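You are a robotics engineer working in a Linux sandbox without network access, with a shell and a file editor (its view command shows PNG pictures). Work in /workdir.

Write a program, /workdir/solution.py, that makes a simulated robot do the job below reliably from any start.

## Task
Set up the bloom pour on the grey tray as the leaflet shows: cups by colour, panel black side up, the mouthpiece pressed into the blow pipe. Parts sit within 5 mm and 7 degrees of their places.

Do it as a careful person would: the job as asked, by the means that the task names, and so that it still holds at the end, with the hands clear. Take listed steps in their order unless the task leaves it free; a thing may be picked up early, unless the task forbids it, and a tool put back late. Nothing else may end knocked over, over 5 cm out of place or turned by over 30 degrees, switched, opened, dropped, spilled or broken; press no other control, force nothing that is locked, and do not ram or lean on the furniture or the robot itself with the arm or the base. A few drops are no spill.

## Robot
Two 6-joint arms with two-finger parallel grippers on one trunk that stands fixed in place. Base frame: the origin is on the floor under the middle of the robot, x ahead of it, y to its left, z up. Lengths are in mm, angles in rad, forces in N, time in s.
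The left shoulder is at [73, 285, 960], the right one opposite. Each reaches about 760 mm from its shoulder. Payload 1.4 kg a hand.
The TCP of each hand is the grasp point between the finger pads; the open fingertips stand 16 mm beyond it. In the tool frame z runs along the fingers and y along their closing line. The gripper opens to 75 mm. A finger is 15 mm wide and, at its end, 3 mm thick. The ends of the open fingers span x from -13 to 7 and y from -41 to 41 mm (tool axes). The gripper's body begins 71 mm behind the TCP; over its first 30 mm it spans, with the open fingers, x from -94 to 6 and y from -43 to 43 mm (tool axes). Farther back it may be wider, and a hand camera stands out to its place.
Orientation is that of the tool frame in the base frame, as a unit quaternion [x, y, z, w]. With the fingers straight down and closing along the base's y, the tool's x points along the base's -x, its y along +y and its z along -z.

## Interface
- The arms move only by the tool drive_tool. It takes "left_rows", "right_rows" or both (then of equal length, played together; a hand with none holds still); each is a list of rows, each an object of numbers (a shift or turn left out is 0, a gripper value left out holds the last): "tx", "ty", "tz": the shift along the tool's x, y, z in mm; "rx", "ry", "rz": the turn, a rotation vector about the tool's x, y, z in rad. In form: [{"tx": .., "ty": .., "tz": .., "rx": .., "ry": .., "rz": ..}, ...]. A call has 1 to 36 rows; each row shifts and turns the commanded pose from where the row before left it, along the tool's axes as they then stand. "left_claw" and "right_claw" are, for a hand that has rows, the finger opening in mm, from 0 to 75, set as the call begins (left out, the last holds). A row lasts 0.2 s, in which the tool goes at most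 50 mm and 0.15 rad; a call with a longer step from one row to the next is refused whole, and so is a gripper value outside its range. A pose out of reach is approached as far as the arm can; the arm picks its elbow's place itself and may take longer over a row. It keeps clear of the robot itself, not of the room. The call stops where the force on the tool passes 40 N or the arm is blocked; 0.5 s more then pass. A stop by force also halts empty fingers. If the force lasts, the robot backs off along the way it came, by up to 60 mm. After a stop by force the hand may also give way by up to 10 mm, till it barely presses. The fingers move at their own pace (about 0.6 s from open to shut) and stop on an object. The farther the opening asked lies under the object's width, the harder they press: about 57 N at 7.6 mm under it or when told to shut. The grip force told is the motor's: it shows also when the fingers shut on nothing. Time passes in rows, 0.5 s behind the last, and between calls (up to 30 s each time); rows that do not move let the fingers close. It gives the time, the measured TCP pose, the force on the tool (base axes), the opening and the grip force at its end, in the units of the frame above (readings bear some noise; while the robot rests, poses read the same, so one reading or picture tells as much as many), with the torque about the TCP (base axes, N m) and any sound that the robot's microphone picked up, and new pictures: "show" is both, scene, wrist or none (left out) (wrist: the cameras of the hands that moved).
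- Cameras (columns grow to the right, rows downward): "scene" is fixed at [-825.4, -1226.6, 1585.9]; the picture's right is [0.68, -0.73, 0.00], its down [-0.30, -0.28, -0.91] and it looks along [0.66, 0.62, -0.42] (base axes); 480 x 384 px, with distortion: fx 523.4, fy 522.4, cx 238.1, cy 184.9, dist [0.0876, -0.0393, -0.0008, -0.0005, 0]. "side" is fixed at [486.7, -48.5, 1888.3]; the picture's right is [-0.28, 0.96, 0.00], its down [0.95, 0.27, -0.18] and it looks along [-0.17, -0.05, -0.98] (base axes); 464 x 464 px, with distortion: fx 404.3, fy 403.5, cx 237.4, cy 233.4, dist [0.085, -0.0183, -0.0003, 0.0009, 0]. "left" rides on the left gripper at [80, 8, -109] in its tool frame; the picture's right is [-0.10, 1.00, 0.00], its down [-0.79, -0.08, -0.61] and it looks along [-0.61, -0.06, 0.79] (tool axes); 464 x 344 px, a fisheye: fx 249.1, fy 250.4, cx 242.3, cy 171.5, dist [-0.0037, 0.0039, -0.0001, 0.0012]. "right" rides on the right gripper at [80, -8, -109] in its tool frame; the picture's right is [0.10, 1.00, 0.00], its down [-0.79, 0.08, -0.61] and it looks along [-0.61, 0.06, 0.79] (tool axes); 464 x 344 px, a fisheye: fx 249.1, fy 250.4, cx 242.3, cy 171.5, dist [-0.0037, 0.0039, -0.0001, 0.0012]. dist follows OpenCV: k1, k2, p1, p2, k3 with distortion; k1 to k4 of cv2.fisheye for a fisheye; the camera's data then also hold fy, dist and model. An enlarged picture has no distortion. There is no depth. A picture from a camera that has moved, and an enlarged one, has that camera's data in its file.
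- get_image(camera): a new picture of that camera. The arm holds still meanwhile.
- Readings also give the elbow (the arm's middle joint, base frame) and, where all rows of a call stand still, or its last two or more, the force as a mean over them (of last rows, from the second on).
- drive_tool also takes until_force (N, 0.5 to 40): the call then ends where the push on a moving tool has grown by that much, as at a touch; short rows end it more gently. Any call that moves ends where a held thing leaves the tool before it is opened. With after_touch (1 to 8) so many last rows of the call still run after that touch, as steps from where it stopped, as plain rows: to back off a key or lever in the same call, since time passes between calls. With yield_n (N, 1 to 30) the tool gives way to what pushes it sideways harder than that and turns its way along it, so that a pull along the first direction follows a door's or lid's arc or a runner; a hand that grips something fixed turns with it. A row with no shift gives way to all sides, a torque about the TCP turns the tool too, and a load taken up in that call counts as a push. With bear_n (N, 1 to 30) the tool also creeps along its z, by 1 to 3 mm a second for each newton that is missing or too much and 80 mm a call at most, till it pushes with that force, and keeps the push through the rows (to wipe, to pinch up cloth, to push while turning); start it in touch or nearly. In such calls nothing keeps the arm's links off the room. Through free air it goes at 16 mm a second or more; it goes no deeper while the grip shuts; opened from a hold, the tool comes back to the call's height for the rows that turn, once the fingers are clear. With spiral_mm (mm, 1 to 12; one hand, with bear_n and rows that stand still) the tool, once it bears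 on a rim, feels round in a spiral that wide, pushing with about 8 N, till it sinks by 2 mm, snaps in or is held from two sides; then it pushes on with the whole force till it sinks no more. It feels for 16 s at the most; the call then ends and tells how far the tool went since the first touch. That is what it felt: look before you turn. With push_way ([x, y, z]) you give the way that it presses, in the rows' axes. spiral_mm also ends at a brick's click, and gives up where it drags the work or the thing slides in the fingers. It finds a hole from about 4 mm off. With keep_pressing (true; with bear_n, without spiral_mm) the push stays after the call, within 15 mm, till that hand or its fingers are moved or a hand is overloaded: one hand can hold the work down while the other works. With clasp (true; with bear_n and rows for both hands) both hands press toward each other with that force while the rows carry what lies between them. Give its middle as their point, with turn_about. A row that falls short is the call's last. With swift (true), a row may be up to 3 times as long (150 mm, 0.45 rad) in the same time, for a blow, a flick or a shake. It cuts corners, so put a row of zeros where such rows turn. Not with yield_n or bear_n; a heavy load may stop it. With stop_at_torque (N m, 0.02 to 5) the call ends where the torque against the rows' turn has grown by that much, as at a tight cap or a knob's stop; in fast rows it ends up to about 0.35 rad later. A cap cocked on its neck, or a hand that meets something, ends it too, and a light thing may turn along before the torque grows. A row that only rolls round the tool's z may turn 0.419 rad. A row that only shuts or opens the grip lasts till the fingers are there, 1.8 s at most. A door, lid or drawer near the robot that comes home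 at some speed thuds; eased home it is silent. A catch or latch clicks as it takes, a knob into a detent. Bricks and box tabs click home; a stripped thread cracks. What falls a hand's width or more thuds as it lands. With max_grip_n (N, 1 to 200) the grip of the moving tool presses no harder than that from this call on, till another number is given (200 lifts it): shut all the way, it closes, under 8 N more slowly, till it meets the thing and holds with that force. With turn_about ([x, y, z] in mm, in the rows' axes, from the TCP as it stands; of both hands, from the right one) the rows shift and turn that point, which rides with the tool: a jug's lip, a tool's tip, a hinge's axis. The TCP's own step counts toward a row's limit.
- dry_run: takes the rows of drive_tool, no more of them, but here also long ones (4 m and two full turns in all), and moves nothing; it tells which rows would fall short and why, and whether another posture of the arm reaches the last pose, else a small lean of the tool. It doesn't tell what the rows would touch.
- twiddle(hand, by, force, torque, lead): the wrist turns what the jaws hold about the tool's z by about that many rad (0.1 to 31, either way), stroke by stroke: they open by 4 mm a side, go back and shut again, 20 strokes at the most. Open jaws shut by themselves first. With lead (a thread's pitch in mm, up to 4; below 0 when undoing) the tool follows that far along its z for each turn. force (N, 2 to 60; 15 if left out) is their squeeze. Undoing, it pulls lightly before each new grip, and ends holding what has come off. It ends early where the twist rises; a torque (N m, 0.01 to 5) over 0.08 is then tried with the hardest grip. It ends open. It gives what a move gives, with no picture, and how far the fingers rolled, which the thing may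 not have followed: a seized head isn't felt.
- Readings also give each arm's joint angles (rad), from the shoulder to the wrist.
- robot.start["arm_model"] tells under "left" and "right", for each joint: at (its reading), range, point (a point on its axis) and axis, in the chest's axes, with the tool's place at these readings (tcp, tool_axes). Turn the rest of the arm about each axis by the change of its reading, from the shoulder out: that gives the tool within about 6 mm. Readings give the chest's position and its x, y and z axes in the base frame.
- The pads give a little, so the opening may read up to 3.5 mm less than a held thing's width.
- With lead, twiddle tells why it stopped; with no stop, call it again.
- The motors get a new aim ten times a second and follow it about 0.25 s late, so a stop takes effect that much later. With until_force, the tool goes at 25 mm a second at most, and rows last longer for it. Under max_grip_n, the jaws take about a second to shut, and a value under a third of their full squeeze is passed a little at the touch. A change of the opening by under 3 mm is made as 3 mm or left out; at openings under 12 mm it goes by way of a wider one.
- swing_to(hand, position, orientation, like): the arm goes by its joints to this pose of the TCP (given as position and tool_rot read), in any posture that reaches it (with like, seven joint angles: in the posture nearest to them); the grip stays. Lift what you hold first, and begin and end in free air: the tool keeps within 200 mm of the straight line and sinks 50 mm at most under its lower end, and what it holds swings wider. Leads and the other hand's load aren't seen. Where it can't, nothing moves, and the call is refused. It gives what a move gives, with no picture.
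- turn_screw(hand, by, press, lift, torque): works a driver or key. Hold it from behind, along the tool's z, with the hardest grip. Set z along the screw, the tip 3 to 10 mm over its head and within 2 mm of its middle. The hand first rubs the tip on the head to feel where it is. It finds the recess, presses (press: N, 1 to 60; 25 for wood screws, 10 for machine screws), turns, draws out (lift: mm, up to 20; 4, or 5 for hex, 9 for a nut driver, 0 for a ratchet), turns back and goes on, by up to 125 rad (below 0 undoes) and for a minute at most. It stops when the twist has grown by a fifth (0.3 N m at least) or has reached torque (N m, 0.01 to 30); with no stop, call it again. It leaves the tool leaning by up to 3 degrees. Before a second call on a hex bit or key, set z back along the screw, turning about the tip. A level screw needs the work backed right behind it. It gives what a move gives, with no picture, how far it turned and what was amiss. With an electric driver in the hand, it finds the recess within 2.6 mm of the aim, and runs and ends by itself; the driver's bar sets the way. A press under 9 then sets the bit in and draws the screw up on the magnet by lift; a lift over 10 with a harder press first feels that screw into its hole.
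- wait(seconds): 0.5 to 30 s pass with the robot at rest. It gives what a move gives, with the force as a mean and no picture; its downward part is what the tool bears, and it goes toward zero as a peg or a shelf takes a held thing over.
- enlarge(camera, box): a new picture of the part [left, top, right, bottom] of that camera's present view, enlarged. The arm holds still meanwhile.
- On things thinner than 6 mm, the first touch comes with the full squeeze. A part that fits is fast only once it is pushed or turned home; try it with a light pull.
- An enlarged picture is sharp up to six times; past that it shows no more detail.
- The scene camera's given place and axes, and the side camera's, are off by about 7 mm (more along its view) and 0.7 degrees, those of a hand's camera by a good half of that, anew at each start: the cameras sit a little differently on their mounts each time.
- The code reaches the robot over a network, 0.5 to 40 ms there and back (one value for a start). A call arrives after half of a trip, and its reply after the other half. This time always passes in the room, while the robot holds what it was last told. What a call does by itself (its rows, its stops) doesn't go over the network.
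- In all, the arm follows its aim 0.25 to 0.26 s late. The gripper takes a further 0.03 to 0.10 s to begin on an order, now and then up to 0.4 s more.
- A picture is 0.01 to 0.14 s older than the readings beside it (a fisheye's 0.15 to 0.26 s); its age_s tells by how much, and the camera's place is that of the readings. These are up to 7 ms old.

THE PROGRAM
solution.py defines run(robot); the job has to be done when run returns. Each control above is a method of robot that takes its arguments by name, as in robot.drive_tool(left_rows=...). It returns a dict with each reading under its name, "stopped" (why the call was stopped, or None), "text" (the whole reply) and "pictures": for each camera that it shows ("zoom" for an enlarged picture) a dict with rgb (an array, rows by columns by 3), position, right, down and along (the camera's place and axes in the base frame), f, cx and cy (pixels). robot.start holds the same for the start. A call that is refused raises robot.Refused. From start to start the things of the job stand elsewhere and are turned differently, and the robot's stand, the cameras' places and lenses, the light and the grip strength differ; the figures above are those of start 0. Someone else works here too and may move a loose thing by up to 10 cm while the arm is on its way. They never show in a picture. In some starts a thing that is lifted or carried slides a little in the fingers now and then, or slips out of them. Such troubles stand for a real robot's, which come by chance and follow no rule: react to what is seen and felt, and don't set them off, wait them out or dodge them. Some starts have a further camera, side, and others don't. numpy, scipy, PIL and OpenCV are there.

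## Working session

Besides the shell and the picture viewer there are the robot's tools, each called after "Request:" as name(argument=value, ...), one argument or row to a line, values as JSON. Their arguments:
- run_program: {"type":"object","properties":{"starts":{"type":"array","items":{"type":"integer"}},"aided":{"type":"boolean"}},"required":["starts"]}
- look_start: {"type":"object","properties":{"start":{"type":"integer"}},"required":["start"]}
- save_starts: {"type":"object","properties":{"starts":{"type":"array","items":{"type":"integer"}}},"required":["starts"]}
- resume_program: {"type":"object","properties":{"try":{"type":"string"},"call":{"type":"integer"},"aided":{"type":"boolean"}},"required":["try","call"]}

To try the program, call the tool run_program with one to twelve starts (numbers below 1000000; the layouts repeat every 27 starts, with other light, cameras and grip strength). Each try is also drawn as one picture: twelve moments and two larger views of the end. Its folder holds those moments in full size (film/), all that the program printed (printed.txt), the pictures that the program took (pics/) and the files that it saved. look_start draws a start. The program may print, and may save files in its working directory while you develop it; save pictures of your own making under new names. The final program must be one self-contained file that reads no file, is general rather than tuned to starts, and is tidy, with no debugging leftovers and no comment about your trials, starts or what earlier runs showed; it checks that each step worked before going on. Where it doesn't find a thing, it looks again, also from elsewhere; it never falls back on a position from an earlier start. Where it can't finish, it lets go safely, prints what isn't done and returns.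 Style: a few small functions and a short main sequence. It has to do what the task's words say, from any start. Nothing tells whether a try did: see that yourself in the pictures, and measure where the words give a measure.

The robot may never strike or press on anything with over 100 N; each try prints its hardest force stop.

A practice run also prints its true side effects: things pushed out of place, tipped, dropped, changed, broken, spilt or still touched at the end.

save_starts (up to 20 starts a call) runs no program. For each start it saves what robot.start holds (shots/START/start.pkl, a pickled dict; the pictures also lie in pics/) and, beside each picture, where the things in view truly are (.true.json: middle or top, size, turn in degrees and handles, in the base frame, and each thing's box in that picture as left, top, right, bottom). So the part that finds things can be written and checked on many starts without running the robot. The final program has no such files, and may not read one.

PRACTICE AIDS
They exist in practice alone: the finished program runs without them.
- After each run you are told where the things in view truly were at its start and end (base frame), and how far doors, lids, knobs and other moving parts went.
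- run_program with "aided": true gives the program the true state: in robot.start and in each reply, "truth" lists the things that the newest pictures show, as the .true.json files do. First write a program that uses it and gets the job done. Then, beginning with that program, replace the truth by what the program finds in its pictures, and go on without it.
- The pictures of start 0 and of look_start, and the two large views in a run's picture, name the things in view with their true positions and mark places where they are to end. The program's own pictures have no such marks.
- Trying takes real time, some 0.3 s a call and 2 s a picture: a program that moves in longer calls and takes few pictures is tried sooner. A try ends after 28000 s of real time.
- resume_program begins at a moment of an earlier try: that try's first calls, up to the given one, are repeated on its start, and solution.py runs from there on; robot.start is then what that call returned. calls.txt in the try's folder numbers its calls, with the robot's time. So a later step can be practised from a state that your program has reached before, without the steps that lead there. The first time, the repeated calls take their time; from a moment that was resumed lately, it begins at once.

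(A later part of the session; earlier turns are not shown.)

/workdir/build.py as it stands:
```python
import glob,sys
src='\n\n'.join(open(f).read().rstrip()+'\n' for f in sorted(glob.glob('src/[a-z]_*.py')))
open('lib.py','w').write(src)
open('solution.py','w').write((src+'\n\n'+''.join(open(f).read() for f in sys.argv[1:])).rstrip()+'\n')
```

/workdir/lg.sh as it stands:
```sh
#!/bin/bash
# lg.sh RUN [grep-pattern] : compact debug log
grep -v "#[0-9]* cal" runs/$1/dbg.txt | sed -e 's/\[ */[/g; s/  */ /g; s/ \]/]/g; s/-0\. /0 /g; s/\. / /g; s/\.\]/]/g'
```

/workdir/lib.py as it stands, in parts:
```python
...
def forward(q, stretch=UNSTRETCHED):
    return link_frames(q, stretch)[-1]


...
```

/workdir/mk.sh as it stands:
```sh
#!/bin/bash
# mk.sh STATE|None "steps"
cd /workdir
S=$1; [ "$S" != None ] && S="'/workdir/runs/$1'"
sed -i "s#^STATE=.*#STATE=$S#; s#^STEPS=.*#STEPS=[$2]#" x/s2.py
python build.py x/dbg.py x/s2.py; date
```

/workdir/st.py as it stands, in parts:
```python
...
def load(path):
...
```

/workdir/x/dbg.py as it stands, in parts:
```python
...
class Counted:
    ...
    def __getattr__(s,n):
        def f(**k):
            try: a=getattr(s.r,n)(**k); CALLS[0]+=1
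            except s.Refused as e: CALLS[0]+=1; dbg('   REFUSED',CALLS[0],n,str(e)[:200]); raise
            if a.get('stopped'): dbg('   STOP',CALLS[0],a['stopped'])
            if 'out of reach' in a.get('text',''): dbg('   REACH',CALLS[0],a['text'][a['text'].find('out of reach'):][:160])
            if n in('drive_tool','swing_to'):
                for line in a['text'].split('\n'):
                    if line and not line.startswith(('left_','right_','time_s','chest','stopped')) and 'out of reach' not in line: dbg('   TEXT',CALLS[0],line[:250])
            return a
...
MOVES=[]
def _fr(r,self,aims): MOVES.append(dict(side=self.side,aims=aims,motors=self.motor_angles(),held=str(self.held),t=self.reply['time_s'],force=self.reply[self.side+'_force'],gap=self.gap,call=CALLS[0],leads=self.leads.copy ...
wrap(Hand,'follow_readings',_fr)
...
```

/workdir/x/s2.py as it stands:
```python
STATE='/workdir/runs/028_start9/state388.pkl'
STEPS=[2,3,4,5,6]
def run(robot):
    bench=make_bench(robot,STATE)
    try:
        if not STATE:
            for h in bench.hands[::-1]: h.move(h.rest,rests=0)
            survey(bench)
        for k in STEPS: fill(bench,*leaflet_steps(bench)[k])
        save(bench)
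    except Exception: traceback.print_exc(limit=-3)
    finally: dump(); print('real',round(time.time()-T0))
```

View /workdir/runs/039_start9/film.png

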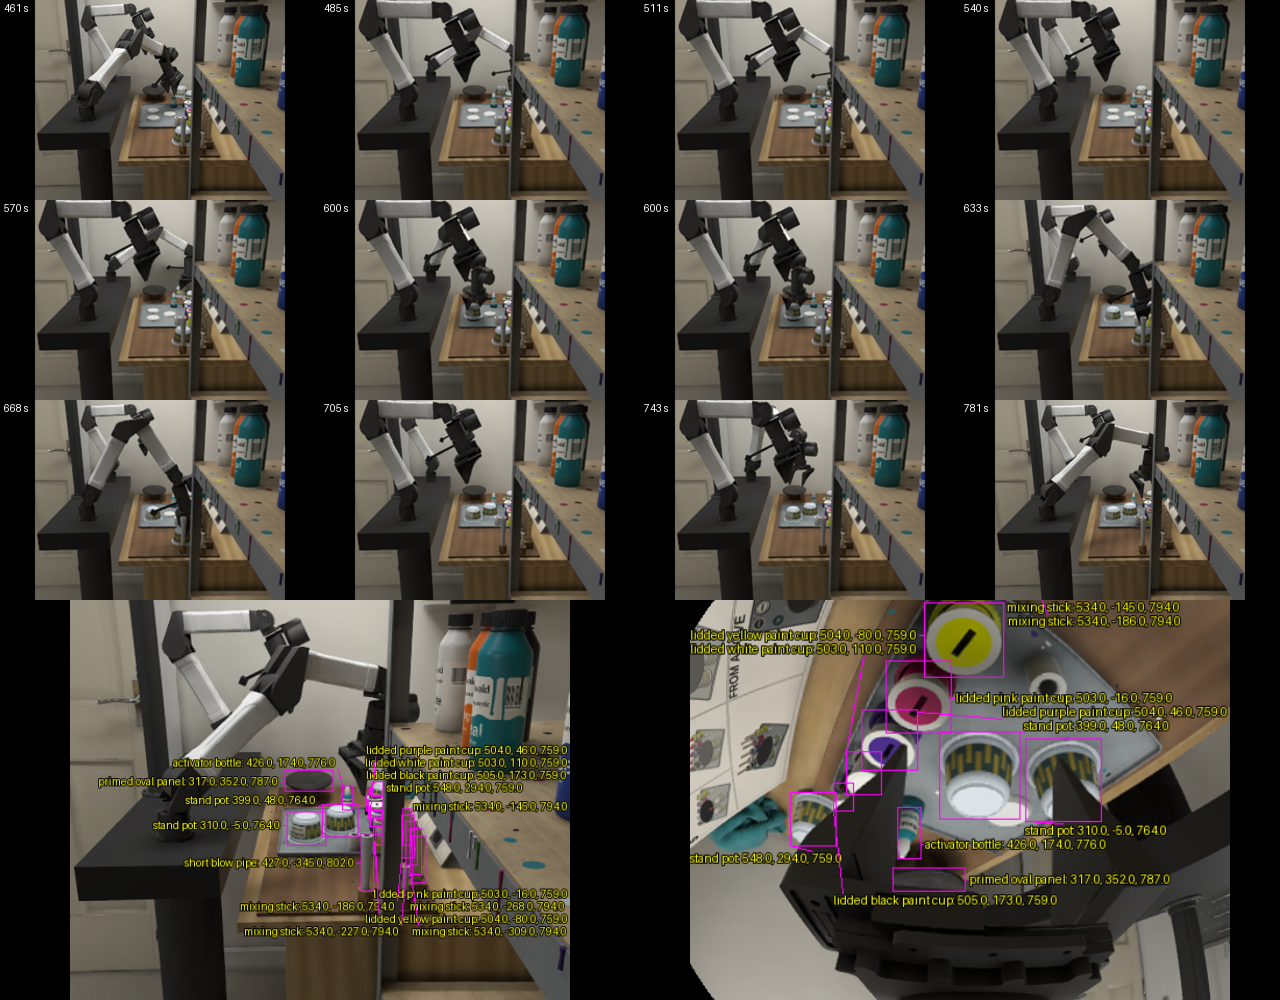

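```bash
cd /workdir && sed -i "s/'chest','stopped')) and/'chest','stopped','left joints allow','right joints allow')) and/" x/dbg.py && sed -i 's/^grep -v "#\[0-9\]\* cal"/grep -v -e "#[0-9]* cal" -e "joints allow"/' lg.sh && ls runs/039_start9 && sed -n '405,424p' runs/039_start9/calls.txt | cut -c1-200; python - <<'E'
import pickle,numpy as np
from lib import *
np.set_printoptions(precision=1,suppress=True,linewidth=200)
M=pickle.load(open('runs/039_start9/moves.pkl','rb'))
for m in M:
    if 403<m['call']<427:
        T=forward(m['motors']); A=forward(m['aims'][-1])
        print(m['call'],round(m['t'],1),T[:3,3],'aim-',A[:3,3]-T[:3,3],m['force'],m['gap'])
E
ls x; cat x/s3.py
```

```text
calls.txt
dbg.txt
film
film.png
log.pkl
moves.pkl
pics
printed.txt
solution.py
state388.pkl
state437.pkl
state513.pkl
state582.pkl
405 486.1 s swing_to
406 487.2 s drive_tool
407 487.9 s swing_to
408 489.1 s drive_tool
409 491.0 s drive_tool
410 492.9 s drive_tool
411 494.8 s drive_tool
412 496.7 s drive_tool
413 498.6 s drive_tool
414 501.0 s drive_tool
415 503.0 s drive_tool
416 504.9 s drive_tool
417 507.3 s drive_tool
418 509.2 s drive_tool
419 511.1 s drive_tool
420 513.1 s drive_tool
421 515.0 s drive_tool
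422 516.9 s drive_tool
423 518.8 s drive_tool
424 520.7 s drive_tool
404 485.4 [ 479.7   -7.  -165.5] aim- [4.2 4.2 8.4] [8.0, -0.1, -1.1] 74.9
405 486.1 [ 479.7   -7.8 -166. ] aim- [-0.   0.7  0.4] [1.7, -0.5, 0.1] 74.9
406 487.2 [ 479.7   -7.8 -166. ] aim- [-0.   0.7  0.4] [-0.2, 0.2, 0.0] 70.0
407 487.9 [ 479.7   -7.8 -166. ] aim- [0. 0. 0.] [0.0, 0.1, -0.5] 70.0
408 489.1 [ 479.7   -8.7 -166. ] aim- [0. 1. 0.] [-0.2, -0.4, 0.6] 66.0
409 491.0 [ 480.5   -7.  -166. ] aim- [ -4.3   3.9 -10.9] [-1.9, -1.5, 1.0] 66.0
410 492.9 [ 480.5   -7.  -166. ] aim- [ -4.8   5.2 -12.6] [0.2, 0.4, 1.6] 66.0
411 494.8 [ 480.5   -5.1 -167. ] aim- [ -5.5   4.5 -13.3] [0.7, 0.4, 2.2] 66.0
412 496.7 [ 478.7   -6.3 -170.5] aim- [ -4.6  -0.8 -11.7] [-2.1, 0.1, 1.9] 66.0
413 498.6 [ 480.1   -7.9 -171.6] aim- [ -5.9  -4.2 -13.5] [1.8, 0.3, 2.4] 66.0
414 501.0 [ 479.4   -9.7 -173.6] aim- [ -5.8  -2.9 -13.6] [-0.2, 0.3, 2.7] 65.7
415 503.0 [ 481.6   -9.7 -174.7] aim- [ 0.4 -3.1 -7.8] [-11.6, 0.9, 1.1] 65.7
416 504.9 [ 481.8   -9.8 -174. ] aim- [-0.6 -3.1  3.1] [2.7, 0.9, -1.4] 65.7
417 507.3 [ 481.5   -9.7 -176.1] aim- [-1.7 -3.1  3.5] [0.7, 0.1, -1.0] 65.3
418 509.2 [ 478.2  -10.6 -178.3] aim- [-10.8  -1.8 -13.3] [-1.5, 0.0, 1.6] 65.3
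419 511.1 [ 478.2   -7.3 -181.7] aim- [ 1.7  1.8 -6.9] [-11.1, -0.1, 0.3] 65.3
420 513.1 [ 477.7   -7.2 -184.5] aim- [ -4.9   2.5 -11.7] [1.4, 0.0, 1.5] 65.3
421 515.0 [ 479.    -6.3 -185.2] aim- [ 1.3  2.4 -9.5] [-7.5, -0.6, 1.8] 65.3
422 516.9 [ 480.    -6.7 -186.4] aim- [ 0.9  2.7 -9.8] [-11.0, 0.8, 2.5] 65.3
423 518.8 [ 483.3   -5.8 -187.3] aim- [ -7.5   1.9 -13.9] [1.5, -0.4, 2.4] 65.3
424 520.7 [ 480.8   -9.4 -188.5] aim- [-13.7  -3.4 -13.3] [3.1, 0.8, 2.7] 65.7
425 521.5 [ 480.8   -8.1 -188.4] aim- [-0.  -1.3 -0. ] [1.8, 0.3, 0.4] 65.3
426 522.2 [ 481.    -8.1 -188.9] aim- [-0.2  0.   0.5] [-1.9, 0.2, -0.2] 65.3
common.py
dbg.py
e1.py
e2.py
g1.py
g2.py
s1.py
s2.py
s3.py
CR=[]
wrap(Hand,'follow_readings',lambda r,h,a: 'crack' in h.reply['text'] and CR.append(1))
def run(robot):
  bench=make_bench(robot); rng=np.random.default_rng(0)
  try:
    for h in bench.hands[::-1]: h.move(h.rest,rests=0)
    h=bench.hands[0]; views=explore(bench,h); bench.unexplored=[]
    tiles=np.array([(x,y,0) for x in (45,90,135,180) for y in (180,225,270,315,360,405)],float)
    for p in search(bench,views,POT,POT.shape,tiles,2): bench.add(Thing(POT,p))
    bench.holders+=[Solid(box((-150,190,0),(0,420,62)))]
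    def dent(t,v,yaw):
        R=[]
        for sy in np.arange(.9,1.011,.01):
            f=Fit(v,Shape().add(t.shape,np.diag([1,sy,1,1])),shift(t.pose[:3,3])@turn(2,yaw),doubt((2,2,1),.3),bench.solids(t)); R.append((round(f.share,2),round(sy,2)))
        return round(100-100*max(R)[1])
    for t,pitch in zip(sorted(bench.all(POT),key=lambda t:t.pose[1,3]),(20,0)):
      G=shift(53*Z)@pointing(0,np.radians(pitch)); h.grip(75); bench.travel(h,shift(t.pose[:3,3])@raised(G,40)); v=look(bench,h,outline_points(t)); out=[]
      if not refit(bench,v,t).good: print('gone'); continue
      h.creep(shift(t.pose[:3,3])@raised(G,15))
      for rep in range(12):
        v=[h.picture(outline_points(t))]; refit(bench,v,t); d=dent(t,v,0); CR.clear()
        T=shift(t.pose[:3,3]+rng.normal(0,.7,3))@G; take_hold(h,POT,raised(T,15),T); g=f'd{d} '; n=0; F=[h.squeeze]
        e=(h.pose-T)[:3,3]; g+=f"{e[0]:.0f},{e[1]:.0f},{e[2]:.0f} "+'/'.join(map(str,F[-3:])); T=h.pose
        for k in (5,12,20): n+=bool(h.nudge(h.angles_for(raised(T,k))))
        r=h.robot.get_image(camera='left'); p=np.array(h.reply['left_position']); o=min((o for o in r['truth'] if 'pot' in o['name']),key=lambda o:np.linalg.norm(p-o['centre']))
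        g+='' if o['centre'][2]>770 else ' LOST'
        for k in (10,3,0): n+=bool(h.nudge(h.angles_for(raised(T,k))))
        out.append(g+'s'*n+('CRACK' if CR else '')); h.grip(75); h.creep(raised(T,15))
        if CR: break
      print(pitch,'; '.join(out)); h.creep(raised(T,40))
  except Exception as e: print(repr(e))
```

```bash
cd /workdir && ls runs | tr '\n' ' '; for r in runs/02[3-9]* runs/03[0-8]*; do if grep -qi "crack\|CRACK" $r/printed.txt 2>/dev/null; then echo "== $r"; cut -c1-420 $r/printed.txt | head -8; fi; done | head -120
```

```text
002_start0 004_start0 005_start0 006_start0 006_start1 006_start7 007_start9 008_start0 009_start18 010_start18 011_start18 012_start0 012_start15 012_start4 012_start6 013_start0 013_start1 013_start2 013_start3 013_start7 013_start8 014_start7 014_start8 015_start7 015_start8 016_start7 017_start3 017_start4 017_start7 018_start3 019_start3 020_start0 020_start4 021_start4 021_start7 022_start7 023_start7 024_start7 025_start7 026_start2 026_start3 026_start6 026_start7 026_start9 027_start2 027_start3 027_start6 027_start7 028_start0 028_start9 029_start2 029_start3 029_start6 030_start2 030_start6 031_start3 031_start6 032_start3 033_start9 034_start3 034_start5 034_start9 035_start3 035_start9 036_start3 037_start3 037_start9 038_start3 038_start9 039_start9 == runs/034_start3
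A d0 66/1.1>66/1.4, d0 59/14.6>55/3.8CRACK
B d0 54/4.3>54/3.5CRACK
== runs/034_start5
A d0 66/1.2>66/0.7, d0 66/0.7>66/0.4, d0 65/0.8>65/0.5, d0 66/0.4>66/0.4, d0 62/3.4>62/3.6, d1 65/1.5>65/1.1, d1 65/0.8>65/1.2, d1 65/1.0>65/0.3, d1 56/16.9>48/4.5CRACK
B d0 56/3.8>56/3.8, d2 58/3.2>58/3.4, d1 60/1.1>60/0.8, d2 60/1.4>60/1.1, d1 60/1.6>60/1.8, d2 60/1.6>60/1.4, d1 56/3.7>56/3.1, d4 55/3.9>55/4.1CRACK
== runs/034_start9
A d0 66/1.8>66/1.6, d0 66/2.4>66/2.7, d0 69/0.9>69/0.3, d0 68/0.6>68/0.6, d0 68/0.6>68/0.0, d2 65/2.5>65/2.8, d2 65/2.7>65/2.1, d2 56/7.6>51/3.3CRACK
B d0 60/1.6>60/2.1, d0 60/0.8>60/1.2, d0 59/0.5>59/1.8, d0 52/1.7>0/0.0sCRACK
```

```bash
cd /workdir && for r in runs/033* runs/034* runs/035* runs/036* runs/037* runs/038*; do echo "== $r"; cut -c1-900 $r/printed.txt | head -8; done; for r in 034_start3 035_start3 036_start3 037_start3; do echo "=== $r"; sed -n '/^def run(robot)/,$p' runs/$r/solution.py | tail -n +9 | cut -c1-260; done
```

```text
== runs/033_start9
Traceback (most recent call last):
  File "solution.py", line 1613, in put
    relocate(bench, thing)
    ~~~~~~~~^^^^^^^^^^^^^^
  File "solution.py", line 1751, in relocate
    def relocate(b,t): dbg(f'  RELOCATE {t}'); _relocate(b,t); dbg(f'  found {t}',t.pose[:3,3])
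                                               ~~~~~~~~~^^^^^
  File "solution.py", line 1379, in relocate
== runs/034_start3
A d0 66/1.1>66/1.4, d0 59/14.6>55/3.8CRACK
B d0 54/4.3>54/3.5CRACK
== runs/034_start5
A d0 66/1.2>66/0.7, d0 66/0.7>66/0.4, d0 65/0.8>65/0.5, d0 66/0.4>66/0.4, d0 62/3.4>62/3.6, d1 65/1.5>65/1.1, d1 65/0.8>65/1.2, d1 65/1.0>65/0.3, d1 56/16.9>48/4.5CRACK
B d0 56/3.8>56/3.8, d2 58/3.2>58/3.4, d1 60/1.1>60/0.8, d2 60/1.4>60/1.1, d1 60/1.6>60/1.8, d2 60/1.6>60/1.4, d1 56/3.7>56/3.1, d4 55/3.9>55/4.1CRACK
== runs/034_start9
A d0 66/1.8>66/1.6, d0 66/2.4>66/2.7, d0 69/0.9>69/0.3, d0 68/0.6>68/0.6, d0 68/0.6>68/0.0, d2 65/2.5>65/2.8, d2 65/2.7>65/2.1, d2 56/7.6>51/3.3CRACK
B d0 60/1.6>60/2.1, d0 60/0.8>60/1.2, d0 59/0.5>59/1.8, d0 52/1.7>0/0.0sCRACK
== runs/035_start3
10 d0 4,-2,2 0.9/1.7/2.2; d0 7,0,-3 1.6/1.7/2.2; d0 7,-1,-3 0.8/2.1/2.3; d0 8,-1,-5 1.5/1.9/2.7; d0 18,-3,-9 0.0/0.0/0.1 LOST; d0 41,-4,-8 0.1/0.1/0.1 LOST; d0 29,-6,-9 0.1/0.1/0.1 LOST; d0 57,-12,-7 0.0/0.0/0.0 LOST; d0 67,-18,-7 0.1/0.1/0.0 LOST; d1 87,-34,-6 0.0/0.1/0.0 LOST; d1 123,-62,-8 0.0/0.0/0.0 LOST; d-1 163,-107,25 0.1/0.1/0.1 LOSTs
NoWay('the left arm finds no free way')
== runs/035_start9
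10 d0 2,1,4 1.0/1.5/2.3; d0 1,0,2 1.2/2.0/1.8; d0 -3,1,0 1.7/1.7/1.9; d0 -7,-0,0 1.5/1.8/1.8; d0 -7,0,2 1.2/2.8; d0 -16,2,-7 1.0/1.4/1.2; d0 -19,1,-8 0.0/0.1/0.3 LOST; d0 -19,3,-6 0.7; d0 -24,1,-10 0.0 LOST; d-1 -23,3,-11 0.7 LOST; d0 -27,2,-7 0.0 LOST; d0 -30,4,-14 0.2 LOST
0 d0 -18,2,-8 0.0 LOST; d0 -26,5,-8 0.1 LOST; d0 -23,1,-7  LOST; d0 -38,-2,-13  LOST; d0 -20,3,-7 0.0/0.2 LOST; d0 -27,3,-10  LOST; d0 -28,3,-9 0.0 LOST; d0 -54,-0,-18  LOST; d0 -32,2,-7  LOST; d0 -22,-0,-6  LOST; d0 -30,-0,-17 0.1 LOST; d0 -54,-0,-31  LOST
== runs/036_start3
tz 0.2 [0.1 0.7 1.  0.3 0.  0.  0. ]
tz 0.6 [ 0.1 -2.5 -1.2  0.3  0.  -0.1  0. ]
tz 1.2 [-0.2  0.8  1.5  0.1  0.   0.   0.1]
tx 0.6 [-0.3  0.9 -2.5  0.5  0.  -0.1 -0.1]
ry 0.0004 [-0.4 -1.1  2.6  0.3  0.   0.   0.5]
ry 0.002 [-0.1 -0.1 -0.5  0.2 -0.1  0.   0. ]
calls [-1.6  1.3  0.1  0.2  0.   0.   0. ]
claw [ 1.2 -1.2 -0.5  0.5  0.   0.1  0. ]
== runs/037_start3
TypeError("<lambda>() got an unexpected keyword argument 'rows'")
== runs/037_start9
TypeError("<lambda>() got an unexpected keyword argument 'rows'")
== runs/038_start3
20 d0 2,0,-3 1.7; d0 2,-0,-3 1.3; d0 1,-1,-2 2.0; d0 0,-0,-1 1.3; d0 2,0,-1 0.7; d0 0,-0,-2 1.5; d0 1,0,-2 1.3; d0 1,-1,-2 1.1; d0 -0,0,-2 1.3; d0 1,-0,-3 1.5; d0 0,-0,-2 1.1; d0 1,-1,-1 1.3
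0 d0 -1,-0,4 1.0; d0 0,1,-3 2.7; d0 -1,0,1 1.8; d0 -0,0,-1 2.4; d0 0,-0,-0 1.7; d0 1,0,0 1.7; d0 1,-0,1 0.8; d0 0,-0,2 2.4; d0 -0,0,-0 2.0; d0 0,0,2 2.0; d0 0,0,2 2.0; d0 0,-0,2 1.6
== runs/038_start9
20 d0 1,-0,5 2.3; d0 1,-1,-5 1.2; d0 1,-0,5 1.1; d0 2,0,2 2.4; d0 -0,0,4 1.4; d0 2,0,1 1.6; d0 2,-0,-0 1.8; d0 1,-1,-2 1.4; d0 2,0,-2 1.5; d-1 1,-0,-3 1.3; d0 2,-0,-2 1.4; d0 2,-0,-4 1.8
0 d0 0,0,2 1.6; d0 -1,-1,4 1.3; d0 1,0,1 1.8; d0 -2,-0,-1 1.6; d0 1,0,1 1.0; d0 0,0,3 1.5; d0 0,-0,1 1.9; d0 0,-0,2 2.1; d0 -0,0,3 1.8; d0 -0,-0,1 1.8; d0 -0,1,-0 1.3; d0 -1,-1,-0 2.0
=== 034_start3
    def dent(t,v,yaw):
        R=[]
        for sy in np.arange(.9,1.011,.01):
            f=Fit(v,Shape().add(t.shape,np.diag([1,sy,1,1])),shift(t.pose[:3,3])@turn(2,yaw),doubt((2,2,1),.3),bench.solids(t)); R.append((round(f.share,2),round(sy,2)))
        return round(100-100*max(R)[1])
    for t,(name,cap,z) in zip(sorted(bench.all(POT),key=lambda t:t.pose[1,3]),METHODS):
      G=shift(z*Z)@pointing(0,.17); h.grip(75); bench.travel(h,shift(t.pose[:3,3])@raised(G,45)); v=look(bench,h,outline_points(t)); out=[]
      if not refit(bench,v,t).good: print('gone'); continue
      h.creep(shift(t.pose[:3,3])@raised(G,15))
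      for rep in range(14):
        v=[h.picture(outline_points(t))]; refit(bench,v,t); d=dent(t,v,0)
        T=shift(t.pose[:3,3]+rng.normal(0,.7,3))@G; h.creep(T,1.5); h.play([h.motor_angles()])
        s=h.play([h.aim]*8,max_grip_n=cap,left_claw=0); txt=h.reply['text']; g=f"d{d} {h.gap:.0f}/{h.squeeze:.1f}{'S' if s else ''}"; n=0
        for k in (6,12,18,8,0): n+=bool(h.nudge(h.angles_for(raised(T,k)))); txt+=h.reply['text']; g+=(f">{h.gap:.0f}/{h.squeeze:.1f}" if k==18 else '')
        out.append(g+'s'*n+('CRACK' if 'crack' in txt else '')); h.grip(75); h.nudge(h.angles_for(raised(T,3)))
        if 'crack' in txt: break
      print(name,', '.join(out)); h.creep(raised(T,45))
  except Exception as e: print(repr(e))
=== 035_start3
    def dent(t,v,yaw):
        R=[]
        for sy in np.arange(.9,1.011,.01):
            f=Fit(v,Shape().add(t.shape,np.diag([1,sy,1,1])),shift(t.pose[:3,3])@turn(2,yaw),doubt((2,2,1),.3),bench.solids(t)); R.append((round(f.share,2),round(sy,2)))
        return round(100-100*max(R)[1])
    for t,pitch in zip(sorted(bench.all(POT),key=lambda t:t.pose[1,3]),(10,0)):
      G=shift(53*Z)@pointing(0,np.radians(pitch)); h.grip(75); bench.travel(h,shift(t.pose[:3,3])@raised(G,40)); v=look(bench,h,outline_points(t)); out=[]
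      if not refit(bench,v,t).good: print('gone'); continue
      h.creep(shift(t.pose[:3,3])@raised(G,15))
      for rep in range(12):
        v=[h.picture(outline_points(t))]; refit(bench,v,t); d=dent(t,v,0); CR.clear()
        T=shift(t.pose[:3,3]+rng.normal(0,.7,3))@G; h.creep(raised(T,15),1.5); h.grip(69.5); h.grip(65.5); g=f'd{d} '; n=0; F=[]
        path=h.angles_for(np.array([T,raised(T,15)])); rate=(path[0]-path[1])/15
        for k in range(12):
            if np.mean(F[-2:] or [0])>1.7 or h.pose[2,3]<T[2,3]-6: break
            aim=h.aim+(np.where(rate>0,h.leads[1],h.leads[0])*(np.abs(rate)>3e-4)*.7+h.angles-h.aim)*(k==0)
            n+=bool(h.play([aim+rate*.6*j for j in range(1,6)])); F.append(h.squeeze)
        e=(h.pose-T)[:3,3]; g+=f"{e[0]:.0f},{e[1]:.0f},{e[2]:.0f} "+'/'.join(map(str,F[-3:])); T=h.pose
        for k in (5,12,20): n+=bool(h.nudge(h.angles_for(raised(T,k))))
        r=h.robot.get_image(camera='left'); p=np.array(h.reply['left_position']); o=min((o for o in r['truth'] if 'pot' in o['name']),key=lambda o:np.linalg.norm(p-o['centre']))
        g+='' if o['centre'][2]>770 else ' LOST'
        for k in (10,3,0): n+=bool(h.nudge(h.angles_for(raised(T,k))))
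        out.append(g+'s'*n+('CRACK' if CR else '')); h.grip(75); h.creep(raised(T,15))
        if CR: break
      print(pitch,'; '.join(out)); h.creep(raised(T,40))
  except Exception as e: print(repr(e))
=== 036_start3
    robot.drive_tool(left_rows=[{'tz':-18}]); q=back(); print('calls',q-p); p=q
    for k in range(6): robot.drive_tool(left_rows=[{}]*3,left_claw=69.5-4*(k%2),max_grip_n=200)
    q=back(); print('claw',q-p); p=q
=== 037_start3
    def dent(t,v,yaw):
        R=[]
        for sy in np.arange(.9,1.011,.01):
            f=Fit(v,Shape().add(t.shape,np.diag([1,sy,1,1])),shift(t.pose[:3,3])@turn(2,yaw),doubt((2,2,1),.3),bench.solids(t)); R.append((round(f.share,2),round(sy,2)))
        return round(100-100*max(R)[1])
    for t,pitch in zip(sorted(bench.all(POT),key=lambda t:t.pose[1,3]),(20,0)):
      G=shift(53*Z)@pointing(0,np.radians(pitch)); h.grip(75); bench.travel(h,shift(t.pose[:3,3])@raised(G,40)); v=look(bench,h,outline_points(t)); out=[]
      if not refit(bench,v,t).good: print('gone'); continue
      h.creep(shift(t.pose[:3,3])@raised(G,15))
      for rep in range(12):
        v=[h.picture(outline_points(t))]; refit(bench,v,t); d=dent(t,v,0); CR.clear()
        T=shift(t.pose[:3,3]+rng.normal(0,.7,3))@G; take_hold(h,POT,raised(T,15),T); g=f'd{d} '; n=0; F=[h.squeeze]
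        e=(h.pose-T)[:3,3]; g+=f"{e[0]:.0f},{e[1]:.0f},{e[2]:.0f} "+'/'.join(map(str,F[-3:])); T=h.pose
        for k in (5,12,20): n+=bool(h.nudge(h.angles_for(raised(T,k))))
        r=h.robot.get_image(camera='left'); p=np.array(h.reply['left_position']); o=min((o for o in r['truth'] if 'pot' in o['name']),key=lambda o:np.linalg.norm(p-o['centre']))
        g+='' if o['centre'][2]>770 else ' LOST'
        for k in (10,3,0): n+=bool(h.nudge(h.angles_for(raised(T,k))))
        out.append(g+'s'*n+('CRACK' if CR else '')); h.grip(75); h.creep(raised(T,15))
        if CR: break
      print(pitch,'; '.join(out)); h.creep(raised(T,40))
  except Exception as e: print(repr(e))
```

```bash
cd /workdir && sed -i "s/gap=self.gap,call=CALLS\[0\],leads/gap=self.gap,squeeze=self.squeeze,call=CALLS[0],leads/" x/dbg.py && grep -n "^METHODS" runs/034_start3/solution.py && ./mk.sh 028_start9/state388.pkl 2,3,4,5,6
```

```text
1775:METHODS=[('A',1,53),('B',1.5,70)]
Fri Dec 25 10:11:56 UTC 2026
```

Request:
resume_program(
  try="028_start9",
  call=388,
)

```text
start 9: the program ran to its end; ended at 1356 s after 864 calls; force stops 0; side effects: bs stick4 is still touched; picture: runs/040_start9/film.png
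truly, at the start (base frame, mm): stand pot middle [541.0, 294.0, 759.0], turned -89.0 degrees; stand pot middle [492.0, 412.0, 759.0], turned 180.0 degrees; primed oval panel middle [317.0, 352.0, 787.0], turned -90.0 degrees; mixing stick middle [533.0, -145.0, 794.0], turned 0.0 degrees; lidded black paint cup middle [342.0, -258.0, 754.0], turned -90.0 degrees; lidded white paint cup middle [267.0, -338.0, 754.0], turned -90.0 degrees; stand pot middle [437.0, -250.0, 759.0], turned -80.0 degrees; lidded pink paint cup middle [267.0, -258.0, 754.0], turned -90.0 degrees; mixing stick middle [533.0, -268.0, 794.0], turned 0.0 degrees; mixing stick middle [533.0, -186.0, 794.0], turned 0.0 degrees; lidded yellow paint cup middle [267.0, -178.0, 754.0], turned -90.0 degrees; mixing stick middle [533.0, -309.0, 794.0], turned 0.0 degrees; lidded purple paint cup middle [342.0, -178.0, 754.0], turned -90.0 degrees; activator bottle middle [334.0, -327.0, 771.0], turned -96.0 degrees; short blow pipe middle [427.0, -345.0, 802.0], turned 180.0 degrees; mixing stick middle [533.0, -227.0, 794.0], turned 0.0 degrees
truly, at the end (base frame, mm): stand pot middle [309.0, -7.0, 764.0], turned -135.0 degrees; stand pot middle [399.0, 46.0, 764.0], turned 180.0 degrees; primed oval panel middle [340.0, 47.0, 797.0], turned -90.0 degrees; mixing stick middle [504.0, -14.0, 803.0], turned 90.0 degrees; lidded black paint cup middle [505.0, 172.0, 759.0], turned -91.0 degrees; lidded white paint cup middle [505.0, 110.0, 759.0], turned 91.0 degrees; stand pot middle [310.0, 101.0, 764.0], turned -34.0 degrees; lidded pink paint cup middle [503.0, -16.0, 759.0], turned 90.0 degrees; mixing stick middle [505.0, 49.0, 803.0], turned 91.0 degrees; mixing stick middle [505.0,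 113.0, 803.0], turned 91.0 degrees; lidded yellow paint cup middle [504.0, -80.0, 759.0], turned -90.0 degrees; mixing stick middle [532.0, -310.0, 839.0], turned 7.0 degrees; lidded purple paint cup middle [504.0, 45.0, 759.0], turned -89.0 degrees; activator bottle middle [426.0, 174.0, 776.0], turned 1.0 degrees; short blow pipe middle [427.0, -345.0, 802.0], turned 180.0 degrees; mixing stick middle [505.0, 175.0, 803.0], turned 89.0 degrees
the stick was not lifted
Traceback (most recent call last):
  File "solution.py", line 1650, in bring
    pick(bench, leg)
    ~~~~^^^^^^^^^^^^
  File "solution.py", line 1555, in pick
    raise Trouble(f"the {thing} was not lifted")
<run_path>.Trouble: the stick was not lifted

During handling of the above exception, another exception occurred:

Traceback (most recent call last):
  File "solution.py", line 1661, in bring
    put(bench, leg.undone())
    ~~~^^^^^^^^^^^^^^^^^^^^^
  File "solution.py", line 1716, in new
    r=old(*a,**k); after(r,*a,**k); return r
  File "solution.py", line 1612, in put
    raise Trouble(f"the {thing} does not go into its place")
<run_path>.Trouble: the stick does not go into its place
real 1505
```

```bash
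cd /workdir && ./lg.sh 040_start9 | cut -c1-200 | sed -n '/panel/,$p' | awk '/creep/{printf "%s;", $0; next} {print}' | sed 's/ creep /c/g' | cut -c1-700
```

```text
== call 605 t246 right panel [-75.1 305.1] -> [-50 0 66] cost 21 yaw -14 pitch 75 h 3
 grip 75 -> 74.9 0.0N z 290.9
 #28 refit panel 302/0.85 [-0.8 0.6 2.8 0.7 0 0.1] -> [-75.8 305.6 56.4] yaw 0 lean 0.7
c6mm n2 [1 0.5 2.2] w2.3 f8;c40mm n7 [-0.1 1.6 0.2] w2.4 f9; #29 refit panel 163/0.83 [0.7 -1.6 -1.2 -0.1 0 0] -> [-75.2 304 55.1] yaw 0 lean 0.6
c21mm n9 [-0.5 -1.1 -1.9] w3.5 f3; grip 0 -> 5.6 50.8N z 90.2
 took 5.6 50.8N z 90
c23mm n9 [0.3 -1.6 -3.8] w2.0 f4; #31 hold 344/0.93 [0.4 -0.7 3 -0.1 0.8 0]
c7mm n3 [1.3 -0.1 -1.2] w2.4 f3; #33 hold 355/0.94 [0.2 0.3 0.9 -0.2 0.1 -0]
c3mm n1 [0.9 -0.2 -0.2] w0.9 f5;c2mm n1 [0.6 -0.9 -1] w1.4 f4;c1mm n1 [0.5 -0.5 0.4] w0.4 f3; grip 75 -> 74.9 0.1N z 104.9
c20mm n8 [-0.2 -0.8 -1.8] w1.7 f4;c22mm n4 [0.5 0.1 0.9] w2.0 f5; #35 refit panel 437/0.98 [5 1.8 0 0 0 0.4] -> [-45 1.8 66] yaw 0 lean 0.0
 PUT panel misfit [5.3 0.1]
== call 672 t388 left panel [-45 1.8] -> [-50 0 66] cost 16 yaw 13 pitch 82 h 3
 grip 75 -> 74.9 0.0N z 298.6
 #37 refit panel 239/0.64 [-2.5 0 -0.6 -0.3 0.1 1.8] -> [-47.6 1.8 65.5] yaw 2 lean 0.3
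c11mm n3 [-0.5 0.1 0.4] w0.9 f3;c40mm n7 [-0.7 0.3 -0.2] w1.8 f3; #38 refit panel 181/0.83 [-1.6 -0.1 -1.2 0.2 0 -0.6] -> [-49.1 1.7 64.3] yaw 1 lean 0.2
c5mm n4 [-0.5 -0.3 0.1] w1.8 f3; grip 0 -> 5.3 50.9N z 90.9
 took 5.3 50.9N z 91
c23mm n5 [1 -0.1 0.6] w1.8 f6; #40 hold 316/0.86 [-4.6 0.8 3.9 0.2 1.4 0.3]
c13mm n3 [-0.8 -0.5 0.5] w1.9 f3; #42 hold 313/0.86 [0.8 0.7 -0.2 -0.2 -0.2 -0]
c3mm n5 [0.3 -0.1 -2.1] w2.6 f5;c0mm n2 [1.7 -0.1 -0.4] w2.2 f1;c2mm n1 [-0.8 -0.4 -1.7] w1.5 f2; grip 75 -> 74.6 0.0N z 91.6
c5mm n4 [1.1 -0.3 1.1] w1.5 f3;c23mm n5 [-0.8 0.3 -0.9] w2.4 f4; #44 refit panel 400/0.94 [-1.7 -1.4 -2.6 -0.1 -0.1 0.2] -> [-51.7 -1.4 63.4] yaw 0 lean 0.1
 PUT panel misfit [3.4 0.4]
== call 733 t505 right stick [140.2 -274.3] -> [113.5 126.8 7.9] cost 17 yaw 1 pitch 60 h 100
 grip 22 -> 21.8 0.0N z 292.2
 #46 refit stick 121/0.77 [0.9 0 0.2 0.2 1.1 -2.9] -> [141.1 -274.3 -0.2] yaw -1 lean 1.2
c10mm n3 [0.5 -0.3 1.2] w1.6 f6;c65mm n10 [0.5 0.2 -0.4] w2.7 f6; #47 refit stick 75/0.95 [0.3 -0.4 -0.1 -0.2 0.9 1.8] -> [141.4 -274.7 -0.3] yaw 0 lean 2.0
c1mm n3 [-0.2 -0.2 -1.2] w1.2 f4; grip 0 -> 1.0 51.1N z 98.5
 took 1.0 51.1N z 99
c33mm n6 [-1.3 -0.2 -1.9] w1.3 f5; #49 refit black cup 22/1.00 [0 0 0 0 0 -0] -> [113.8 126.7 4.9] yaw 0 lean 0.1
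 #49 hold 107/0.84 [0.2 0.1 0 -0.2 0.2 -0]
c9mm n9 [-0.2 -0.6 -0.8] w5.5 f14; #51 refit black cup 60/0.91 [0 -0.1 0.1 0 0 2.4] -> [114 126.8 5.3] yaw -1 lean 0.1
 #51 hold 104/0.83 [0.1 0 0 -0.1 0.2 -0]
c2mm n2 [-0.3 0.2 0.7] w0.8 f14;c9mm n12 [0.5 -0.4 0] w3.8 f4;c42mm n12 [-0.4 -1 1.1] w3.7 f10; grip 16 -> 16.2 0.0N z 107.5
c0mm n1 [0 0 0] w0.0 f4;c35mm n7 [1.4 -0.9 -0.8] w5.6 f10; #53 refit stick 77/0.57 [0.1 -0.8 0 0.1 0.1 3] -> [114.8 126.8 8.3] yaw 92 lean 0.1
 PUT stick misfit [1 3]
== call 818 t686 right stick [140.2 -315] -> [112.2 -0.7 7.9] cost 15 yaw 1 pitch 40 h 119
 grip 22 -> 22.1 0.0N z 294.8
 #55 refit stick 112/0.71 [0.3 -0.2 0.1 0.1 0.6 -0.9] -> [140.5 -315.2 -0.2] yaw 0 lean 0.6
c8mm n2 [1.1 -0.7 0.2] w1.0 f6;c64mm n10 [0 0 1.1] w1.9 f6; #56 refit stick 78/0.99 [0 -0.4 0 0.1 0.2 -0] -> [140.5 -315.6 -0.2] yaw 0 lean 0.8
c1mm n1 [0.8 0.2 2.2] w1.5 f5; grip 0 -> 1.0 51.5N z 120.8
 took 1.0 51.5N z 121
c33mm n6 [-0.8 -0.1 -0.4] w2.5 f4; #58 refit purple cup 71/0.87 [0 0 0 0 0 0.2] -> [112.2 -1.6 4.7] yaw 0 lean 0.1
 #58 hold 114/0.73 [0 -0.2 0.1 -0.3 0.3 0]
c12mm n6 [0 -0.1 -0.8] w6.8 f13; #60 refit purple cup 122/0.92 [0 0.1 -0.1 0 0 2.7] -> [112.3 -1 4.4] yaw 0 lean 0.1
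 #60 hold 115/0.73 [-0.1 -0.1 0.1 -0.2 0.1 -0.1]
c3mm n3 [-0.2 -0.5 0.5] w1.8 f10;c9mm n6 [0 -0.3 -2.3] w2.9 f2;c40mm n7 [0.8 -0.3 2.5] w1.2 f3; grip 16 -> 16.2 0.0N z 129.9
c0mm n1 [0 0 0] w0.0 f3;c35mm n9 [0.4 0.2 0.1] w6.7 f2; #62 refit stick 102/0.76 [0.7 -0.9 0.2 -0.1 1.4 -0.3] -> [113.2 -0.3 7.6] yaw 90 lean 1.3
 PUT stick misfit [2.5 1.5]
== call 889 t827 right stick [140.7 -232.7] -> [111.1 62.5 8.1] cost 16 yaw 1 pitch 50 h 119
 grip 22 -> 22.1 0.1N z 290.5
 #64 refit stick 119/0.75 [0 0.4 -0.1 0.3 -0.1 4.2] -> [140.6 -232.3 -0.5] yaw 5 lean 0.3
c6mm n4 [-0.4 -0.2 -0.5] w1.4 f6;c65mm n10 [-0.2 -0.3 1.1] w3.0 f6; #65 refit stick 69/0.87 [0 -0.7 0.4 0.1 0.2 -3.9] -> [140.7 -233 -0.1] yaw 1 lean 0.5
c1mm n4 [-0.1 -1 0.2] w2.2 f6; grip 0 -> 1.0 51.6N z 119.1
 took 1.0 51.6N z 119
c33mm n6 [-0.5 -0.1 -1.5] w0.5 f5; #67 refit white cup 6/1.00 [0 -0.1 0 0 0 -0] -> [111.1 62.5 5.1] yaw 180 lean 0.0
 #67 hold 87/0.67 [-0.2 -0.3 0.2 -0.5 0 0.1]
c10mm n3 [-0.8 -0.6 -0.7] w2.2 f10; #69 refit white cup 23/0.92 [0 0 0 0 0 0.1] -> [111.4 62.7 5.2] yaw -179 lean 0.1
 #69 hold 84/0.74 [-0.1 0 0 -0.2 -0.2 -0.2]
c2mm n6 [0.6 0.2 -0.4] w3.6 f3;c8mm n11 [-0.1 -0.4 -2.4] w5.5 f3;c40mm n15 [1.2 3.3 1.9] w4.1 f4; grip 16 -> 16.2 0.1N z 128.4
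c0mm n1 [0.3 0.2 0.2] w0.0 f2;c35mm n6 [-1.7 1.7 0.1] w2.1 f10; #71 refit stick 62/0.69 [0.1 -0.2 0 0.5 0.1 2.5] -> [111.6 62.7 8.2] yaw 93 lean 0.4
 PUT stick misfit [0.8 2.5]
== call 975 t970 right stick [140.8 -193.2] -> [111.6 -62 8.2] cost 11 yaw 9 pitch 30 h 100
 grip 22 -> 22.1 0.1N z 290.2
 #73 refit stick 120/0.76 [0.4 0.7 0.2 0.5 1.2 -1.7] -> [141.2 -192.5 -0.7] yaw 7 lean 1.2
c10mm n3 [0.5 1.7 0.5] w3.1 f8;c65mm n11 [0.1 -1.5 -0.5] w3.9 f8; #74 refit stick 76/0.96 [-0.3 1.8 0.1 0 0.5 -6.1] -> [140.7 -190.7 -0.6] yaw 1 lean 1.8
c3mm n5 [0.3 -0.7 0.4] w2.1 f8; grip 0 -> 1.0 50.9N z 99.6
 took 1.0 50.9N z 100
c33mm n7 [-1.4 0.4 -1.3] w1.5 f3; #76 refit pink cup 228/0.85 [0 -0.1 -0.2 0 0 0] -> [111.3 -62.5 4.4] yaw -180 lean 0.0
 #76 hold 125/0.88 [0.1 0 0.1 -0.2 0.6 -0.1]
c14mm n5 [1.1 0.1 2.5] w2.2 f2; #78 refit pink cup 227/0.87 [0 0.2 0.3 0 0 2.7] -> [111.5 -63.1 5.6] yaw -180 lean 0.1
 #78 hold 125/0.88 [-0.1 -0.1 0 0 0.1 0.2]
c2mm n7 [1.8 0.7 1.4] w6.8 f11;c10mm n3 [-0.3 -0.1 1.1] w0.6 f3;c43mm n7 [0.2 -1 -0.2] w1.3 f4; grip 16 -> 16.2 0.1N z 107.7
c0mm n1 [0 0 0] w0.0 f3;c35mm n8 [-2.3 -0.1 -2.3] w3.4 f3; #80 refit stick 111/0.83 [0.2 -0.1 0.1 0.1 0.6 0.2] -> [111.6 -62.9 8.7] yaw 91 lean 0.7
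 PUT stick misfit [0.9 0.7]
== call 1052 t1047 right stick [140.9 -356.4] -> [111.7 -127.3 8.4] cost 10 yaw 7 pitch 20 h 100
 grip 22 -> 22.1 0.0N z 290.7
 #82 refit stick 109/0.69 [0.7 -0.2 0.1 0.5 1.4 -0.5] -> [141.5 -356.6 -0] yaw 6 lean 1.5
c8mm n3 [-0.3 1.1 1.3] w1.5 f9;c66mm n11 [1.1 -0.5 2.7] w4.7 f3; #83 refit stick 68/0.86 [0.3 -0.7 0.1 -0.2 0.8 0.2] -> [141.9 -357.3 0.1] yaw 7 lean 2.2
c3mm n2 [-0.6 -0.4 0.4] w1.6 f9; grip 0 -> 1.3 51.5N z 100.8
 took 1.3 51.5N z 101
c33mm n15 FAIL [0.6 0.3 -27.1] w0.8 f11; #84 hold 37/0.93 [0.1 0 0 0.2 0 0.2]
 #86 hold 99/0.72 [-0.2 0.2 0 -0.3 -0.7 -0.3]
c14mm n3 [-1.1 0.1 0.1] w1.1 f4; #88 hold 109/0.79 [-0.1 0 0 0 -0.2 0.2]
c3mm n1 [0.5 -0.2 1] w0.8 f2;c9mm n8 [0.1 0.3 2] w1.3 f7;c26mm n12 FAIL [1.9 0.8 19.6] w2.1 f9;c26mm n17 [1.1 -0.1 0.3] w13.8 f2; #90 hold 100/0.72 [0.1 0 0 0 0.4 -0.2]
c12mm n4 [-0.2 0.4 -0.3] w4.4 f3; #92 hold 105/0.76 [-0.1 0 0 0 -0.2 0.3]
c3mm n1 [0.1 0.2 0.7] w0.3 f3;c9mm n8 [1.4 0.9 2.3] w2.0 f6;c26mm n13 FAIL [0.6 0.7 19.3] w0.9 f8;c27mm n18 [1.7 0.3 1.8] w16.4 f4; #94 hold 105/0.76 [0 0 0 0 0 -0.3]
c11mm n3 [0.5 0.5 -0.7] w1.9 f2; #96 hold 104/0.75 [0 0 0 0 0.2 0.2]
c4mm n2 [-0.2 -0.1 -1.6] w1.1 f2;c6mm n3 [0.5 -0.3 2.9] w0.7 f8;c27mm n11 FAIL [0.1 -0.5 20.7] w1.1 f9;c25mm n11 [-1.3 -1.8 -0.9] w9.6 f3; #98 hold 97/0.70 [0.2 0 0 0 0.8 -0.1]
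c10mm n4 [0.9 0.1 2.4] w7.9 f8; #100 hold 98/0.71 [-0.1 0 0 0 -0.5 0.1]
c5mm n5 [-0.8 -0.3 -0] w1.3 f8;c8mm n9 FAIL [3.7 -0.4 2.9] w4.0 f6;c20mm n10 [0.9 -0.3 -0.2] w8.9 f3;
```

View /workdir/runs/040_start9/film.png

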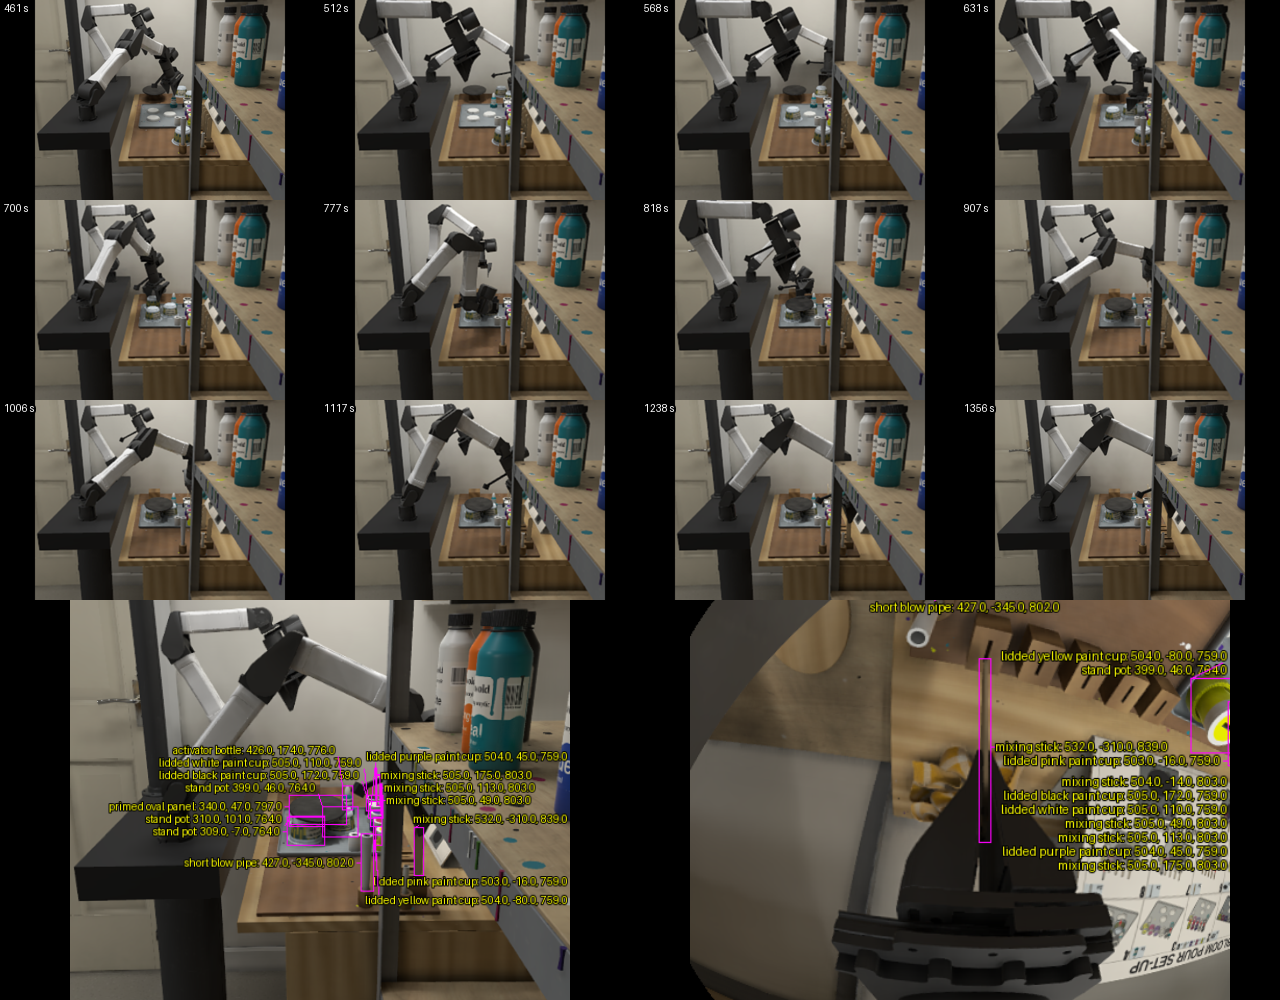

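```bash
cd /workdir; for r in runs/013_* runs/026_*; do echo $r $(stat -c '%y' $r/solution.py | cut -c12-19) $(ls -t $r/pics | tail -1 | xargs -I{} stat -c '%y' $r/pics/{} | cut -c12-19) $(stat -c '%y' $r/film.png | cut -c12-19) $(tail -1 $r/printed.txt | cut -c1-30); done; python - <<'E'
import json,glob,collections
for s in range(20):
    d={}
    for f in glob.glob(f'shots/{s}/pics/*.true.json')+glob.glob(f'shots/{s}/*.true.json'):
        J=json.load(open(f)); J=J if isinstance(J,list) else J.get('things',J)
        for o in J:
            if 'stick' in o['name']: d[tuple(round(x) for x in o.get('centre',o.get('middle'))[:2])]=o.get('turn',o.get('yaw_deg',o.get('turn_deg')))
    print(s,sorted(d.items()))
E
```

```text
runs/013_start0 05:54:40 00:00:00 00:00:00 82 67.0
runs/013_start1 05:54:41 00:00:00 00:00:00 85 73.2
runs/013_start2 05:55:17 00:00:00 00:00:00 80 62.6
runs/013_start3 05:54:40 00:00:00 00:00:00 81 66.4
runs/013_start7 05:55:16 00:00:00 00:00:00 77 60.2
runs/013_start8 05:54:42 00:00:00 00:00:00 80 65.7
runs/026_start2 07:25:34 00:00:00 00:00:00 KeyError('left_position')
runs/026_start3 07:25:33 00:00:00 00:00:00 KeyError('left_position')
runs/026_start6 07:25:34 00:00:00 00:00:00 KeyError('left_position')
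runs/026_start7 07:25:32 00:00:00 00:00:00 KeyError('left_position')
runs/026_start9 07:25:57 00:00:00 00:00:00 Trouble('the left arm was stop
0 [((483, -359), None), ((483, -318), None), ((483, -277), None), ((483, -236), None), ((483, -195), None)]
1 [((583, -209), None), ((583, -168), None), ((583, -127), None), ((583, -86), None), ((583, -45), None)]
2 [((483, -309), None), ((483, -268), None), ((483, -227), None), ((483, -186), None), ((483, -145), None)]
3 [((533, -359), None), ((533, -318), None), ((533, -277), None), ((533, -236), None), ((533, -195), None)]
4 [((583, -209), None), ((583, -168), None), ((583, -127), None), ((583, -86), None), ((583, -45), None)]
5 [((483, -359), None), ((483, -318), None), ((483, -277), None), ((483, -236), None), ((483, -195), None)]
6 [((583, -259), None), ((583, -218), None), ((583, -177), None), ((583, -136), None), ((583, -95), None)]
7 [((533, -309), None), ((533, -268), None), ((533, -227), None), ((533, -186), None), ((533, -145), None)]
8 [((583, -259), None), ((583, -218), None), ((583, -177), None), ((583, -136), None), ((583, -95), None)]
9 [((533, -309), None), ((533, -268), None), ((533, -227), None), ((533, -186), None), ((533, -145), None)]
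10 [((483, -359), None), ((483, -318), None), ((483, -277), None), ((483, -236), None), ((483, -195), None)]
11 [((483, -359), None), ((483, -318), None), ((483, -277), None), ((483, -236), None), ((483, -195), None)]
12 [((483, -359), None), ((483, -318), None), ((483, -277), None), ((483, -236), None), ((483, -195), None)]
13 [((483, -309), None), ((483, -268), None), ((483, -227), None), ((483, -186), None), ((483, -145), None)]
14 [((583, -209), None), ((583, -168), None), ((583, -127), None), ((583, -86), None), ((583, -45), None)]
15 [((533, -359), None), ((533, -318), None), ((533, -277), None), ((533, -236), None), ((533, -195), None)]
16 [((583, -259), None), ((583, -218), None), ((583, -177), None), ((583, -136), None), ((583, -95), None)]
17 [((533, -309), None), ((533, -268), None), ((533, -227), None), ((533, -186), None), ((533, -145), None)]
18 [((483, -359), None), ((483, -318), None), ((483, -277), None), ((483, -236), None), ((483, -195), None)]
19 [((483, -309), None), ((483, -268), None), ((483, -227), None), ((483, -186), None), ((483, -145), None)]
```

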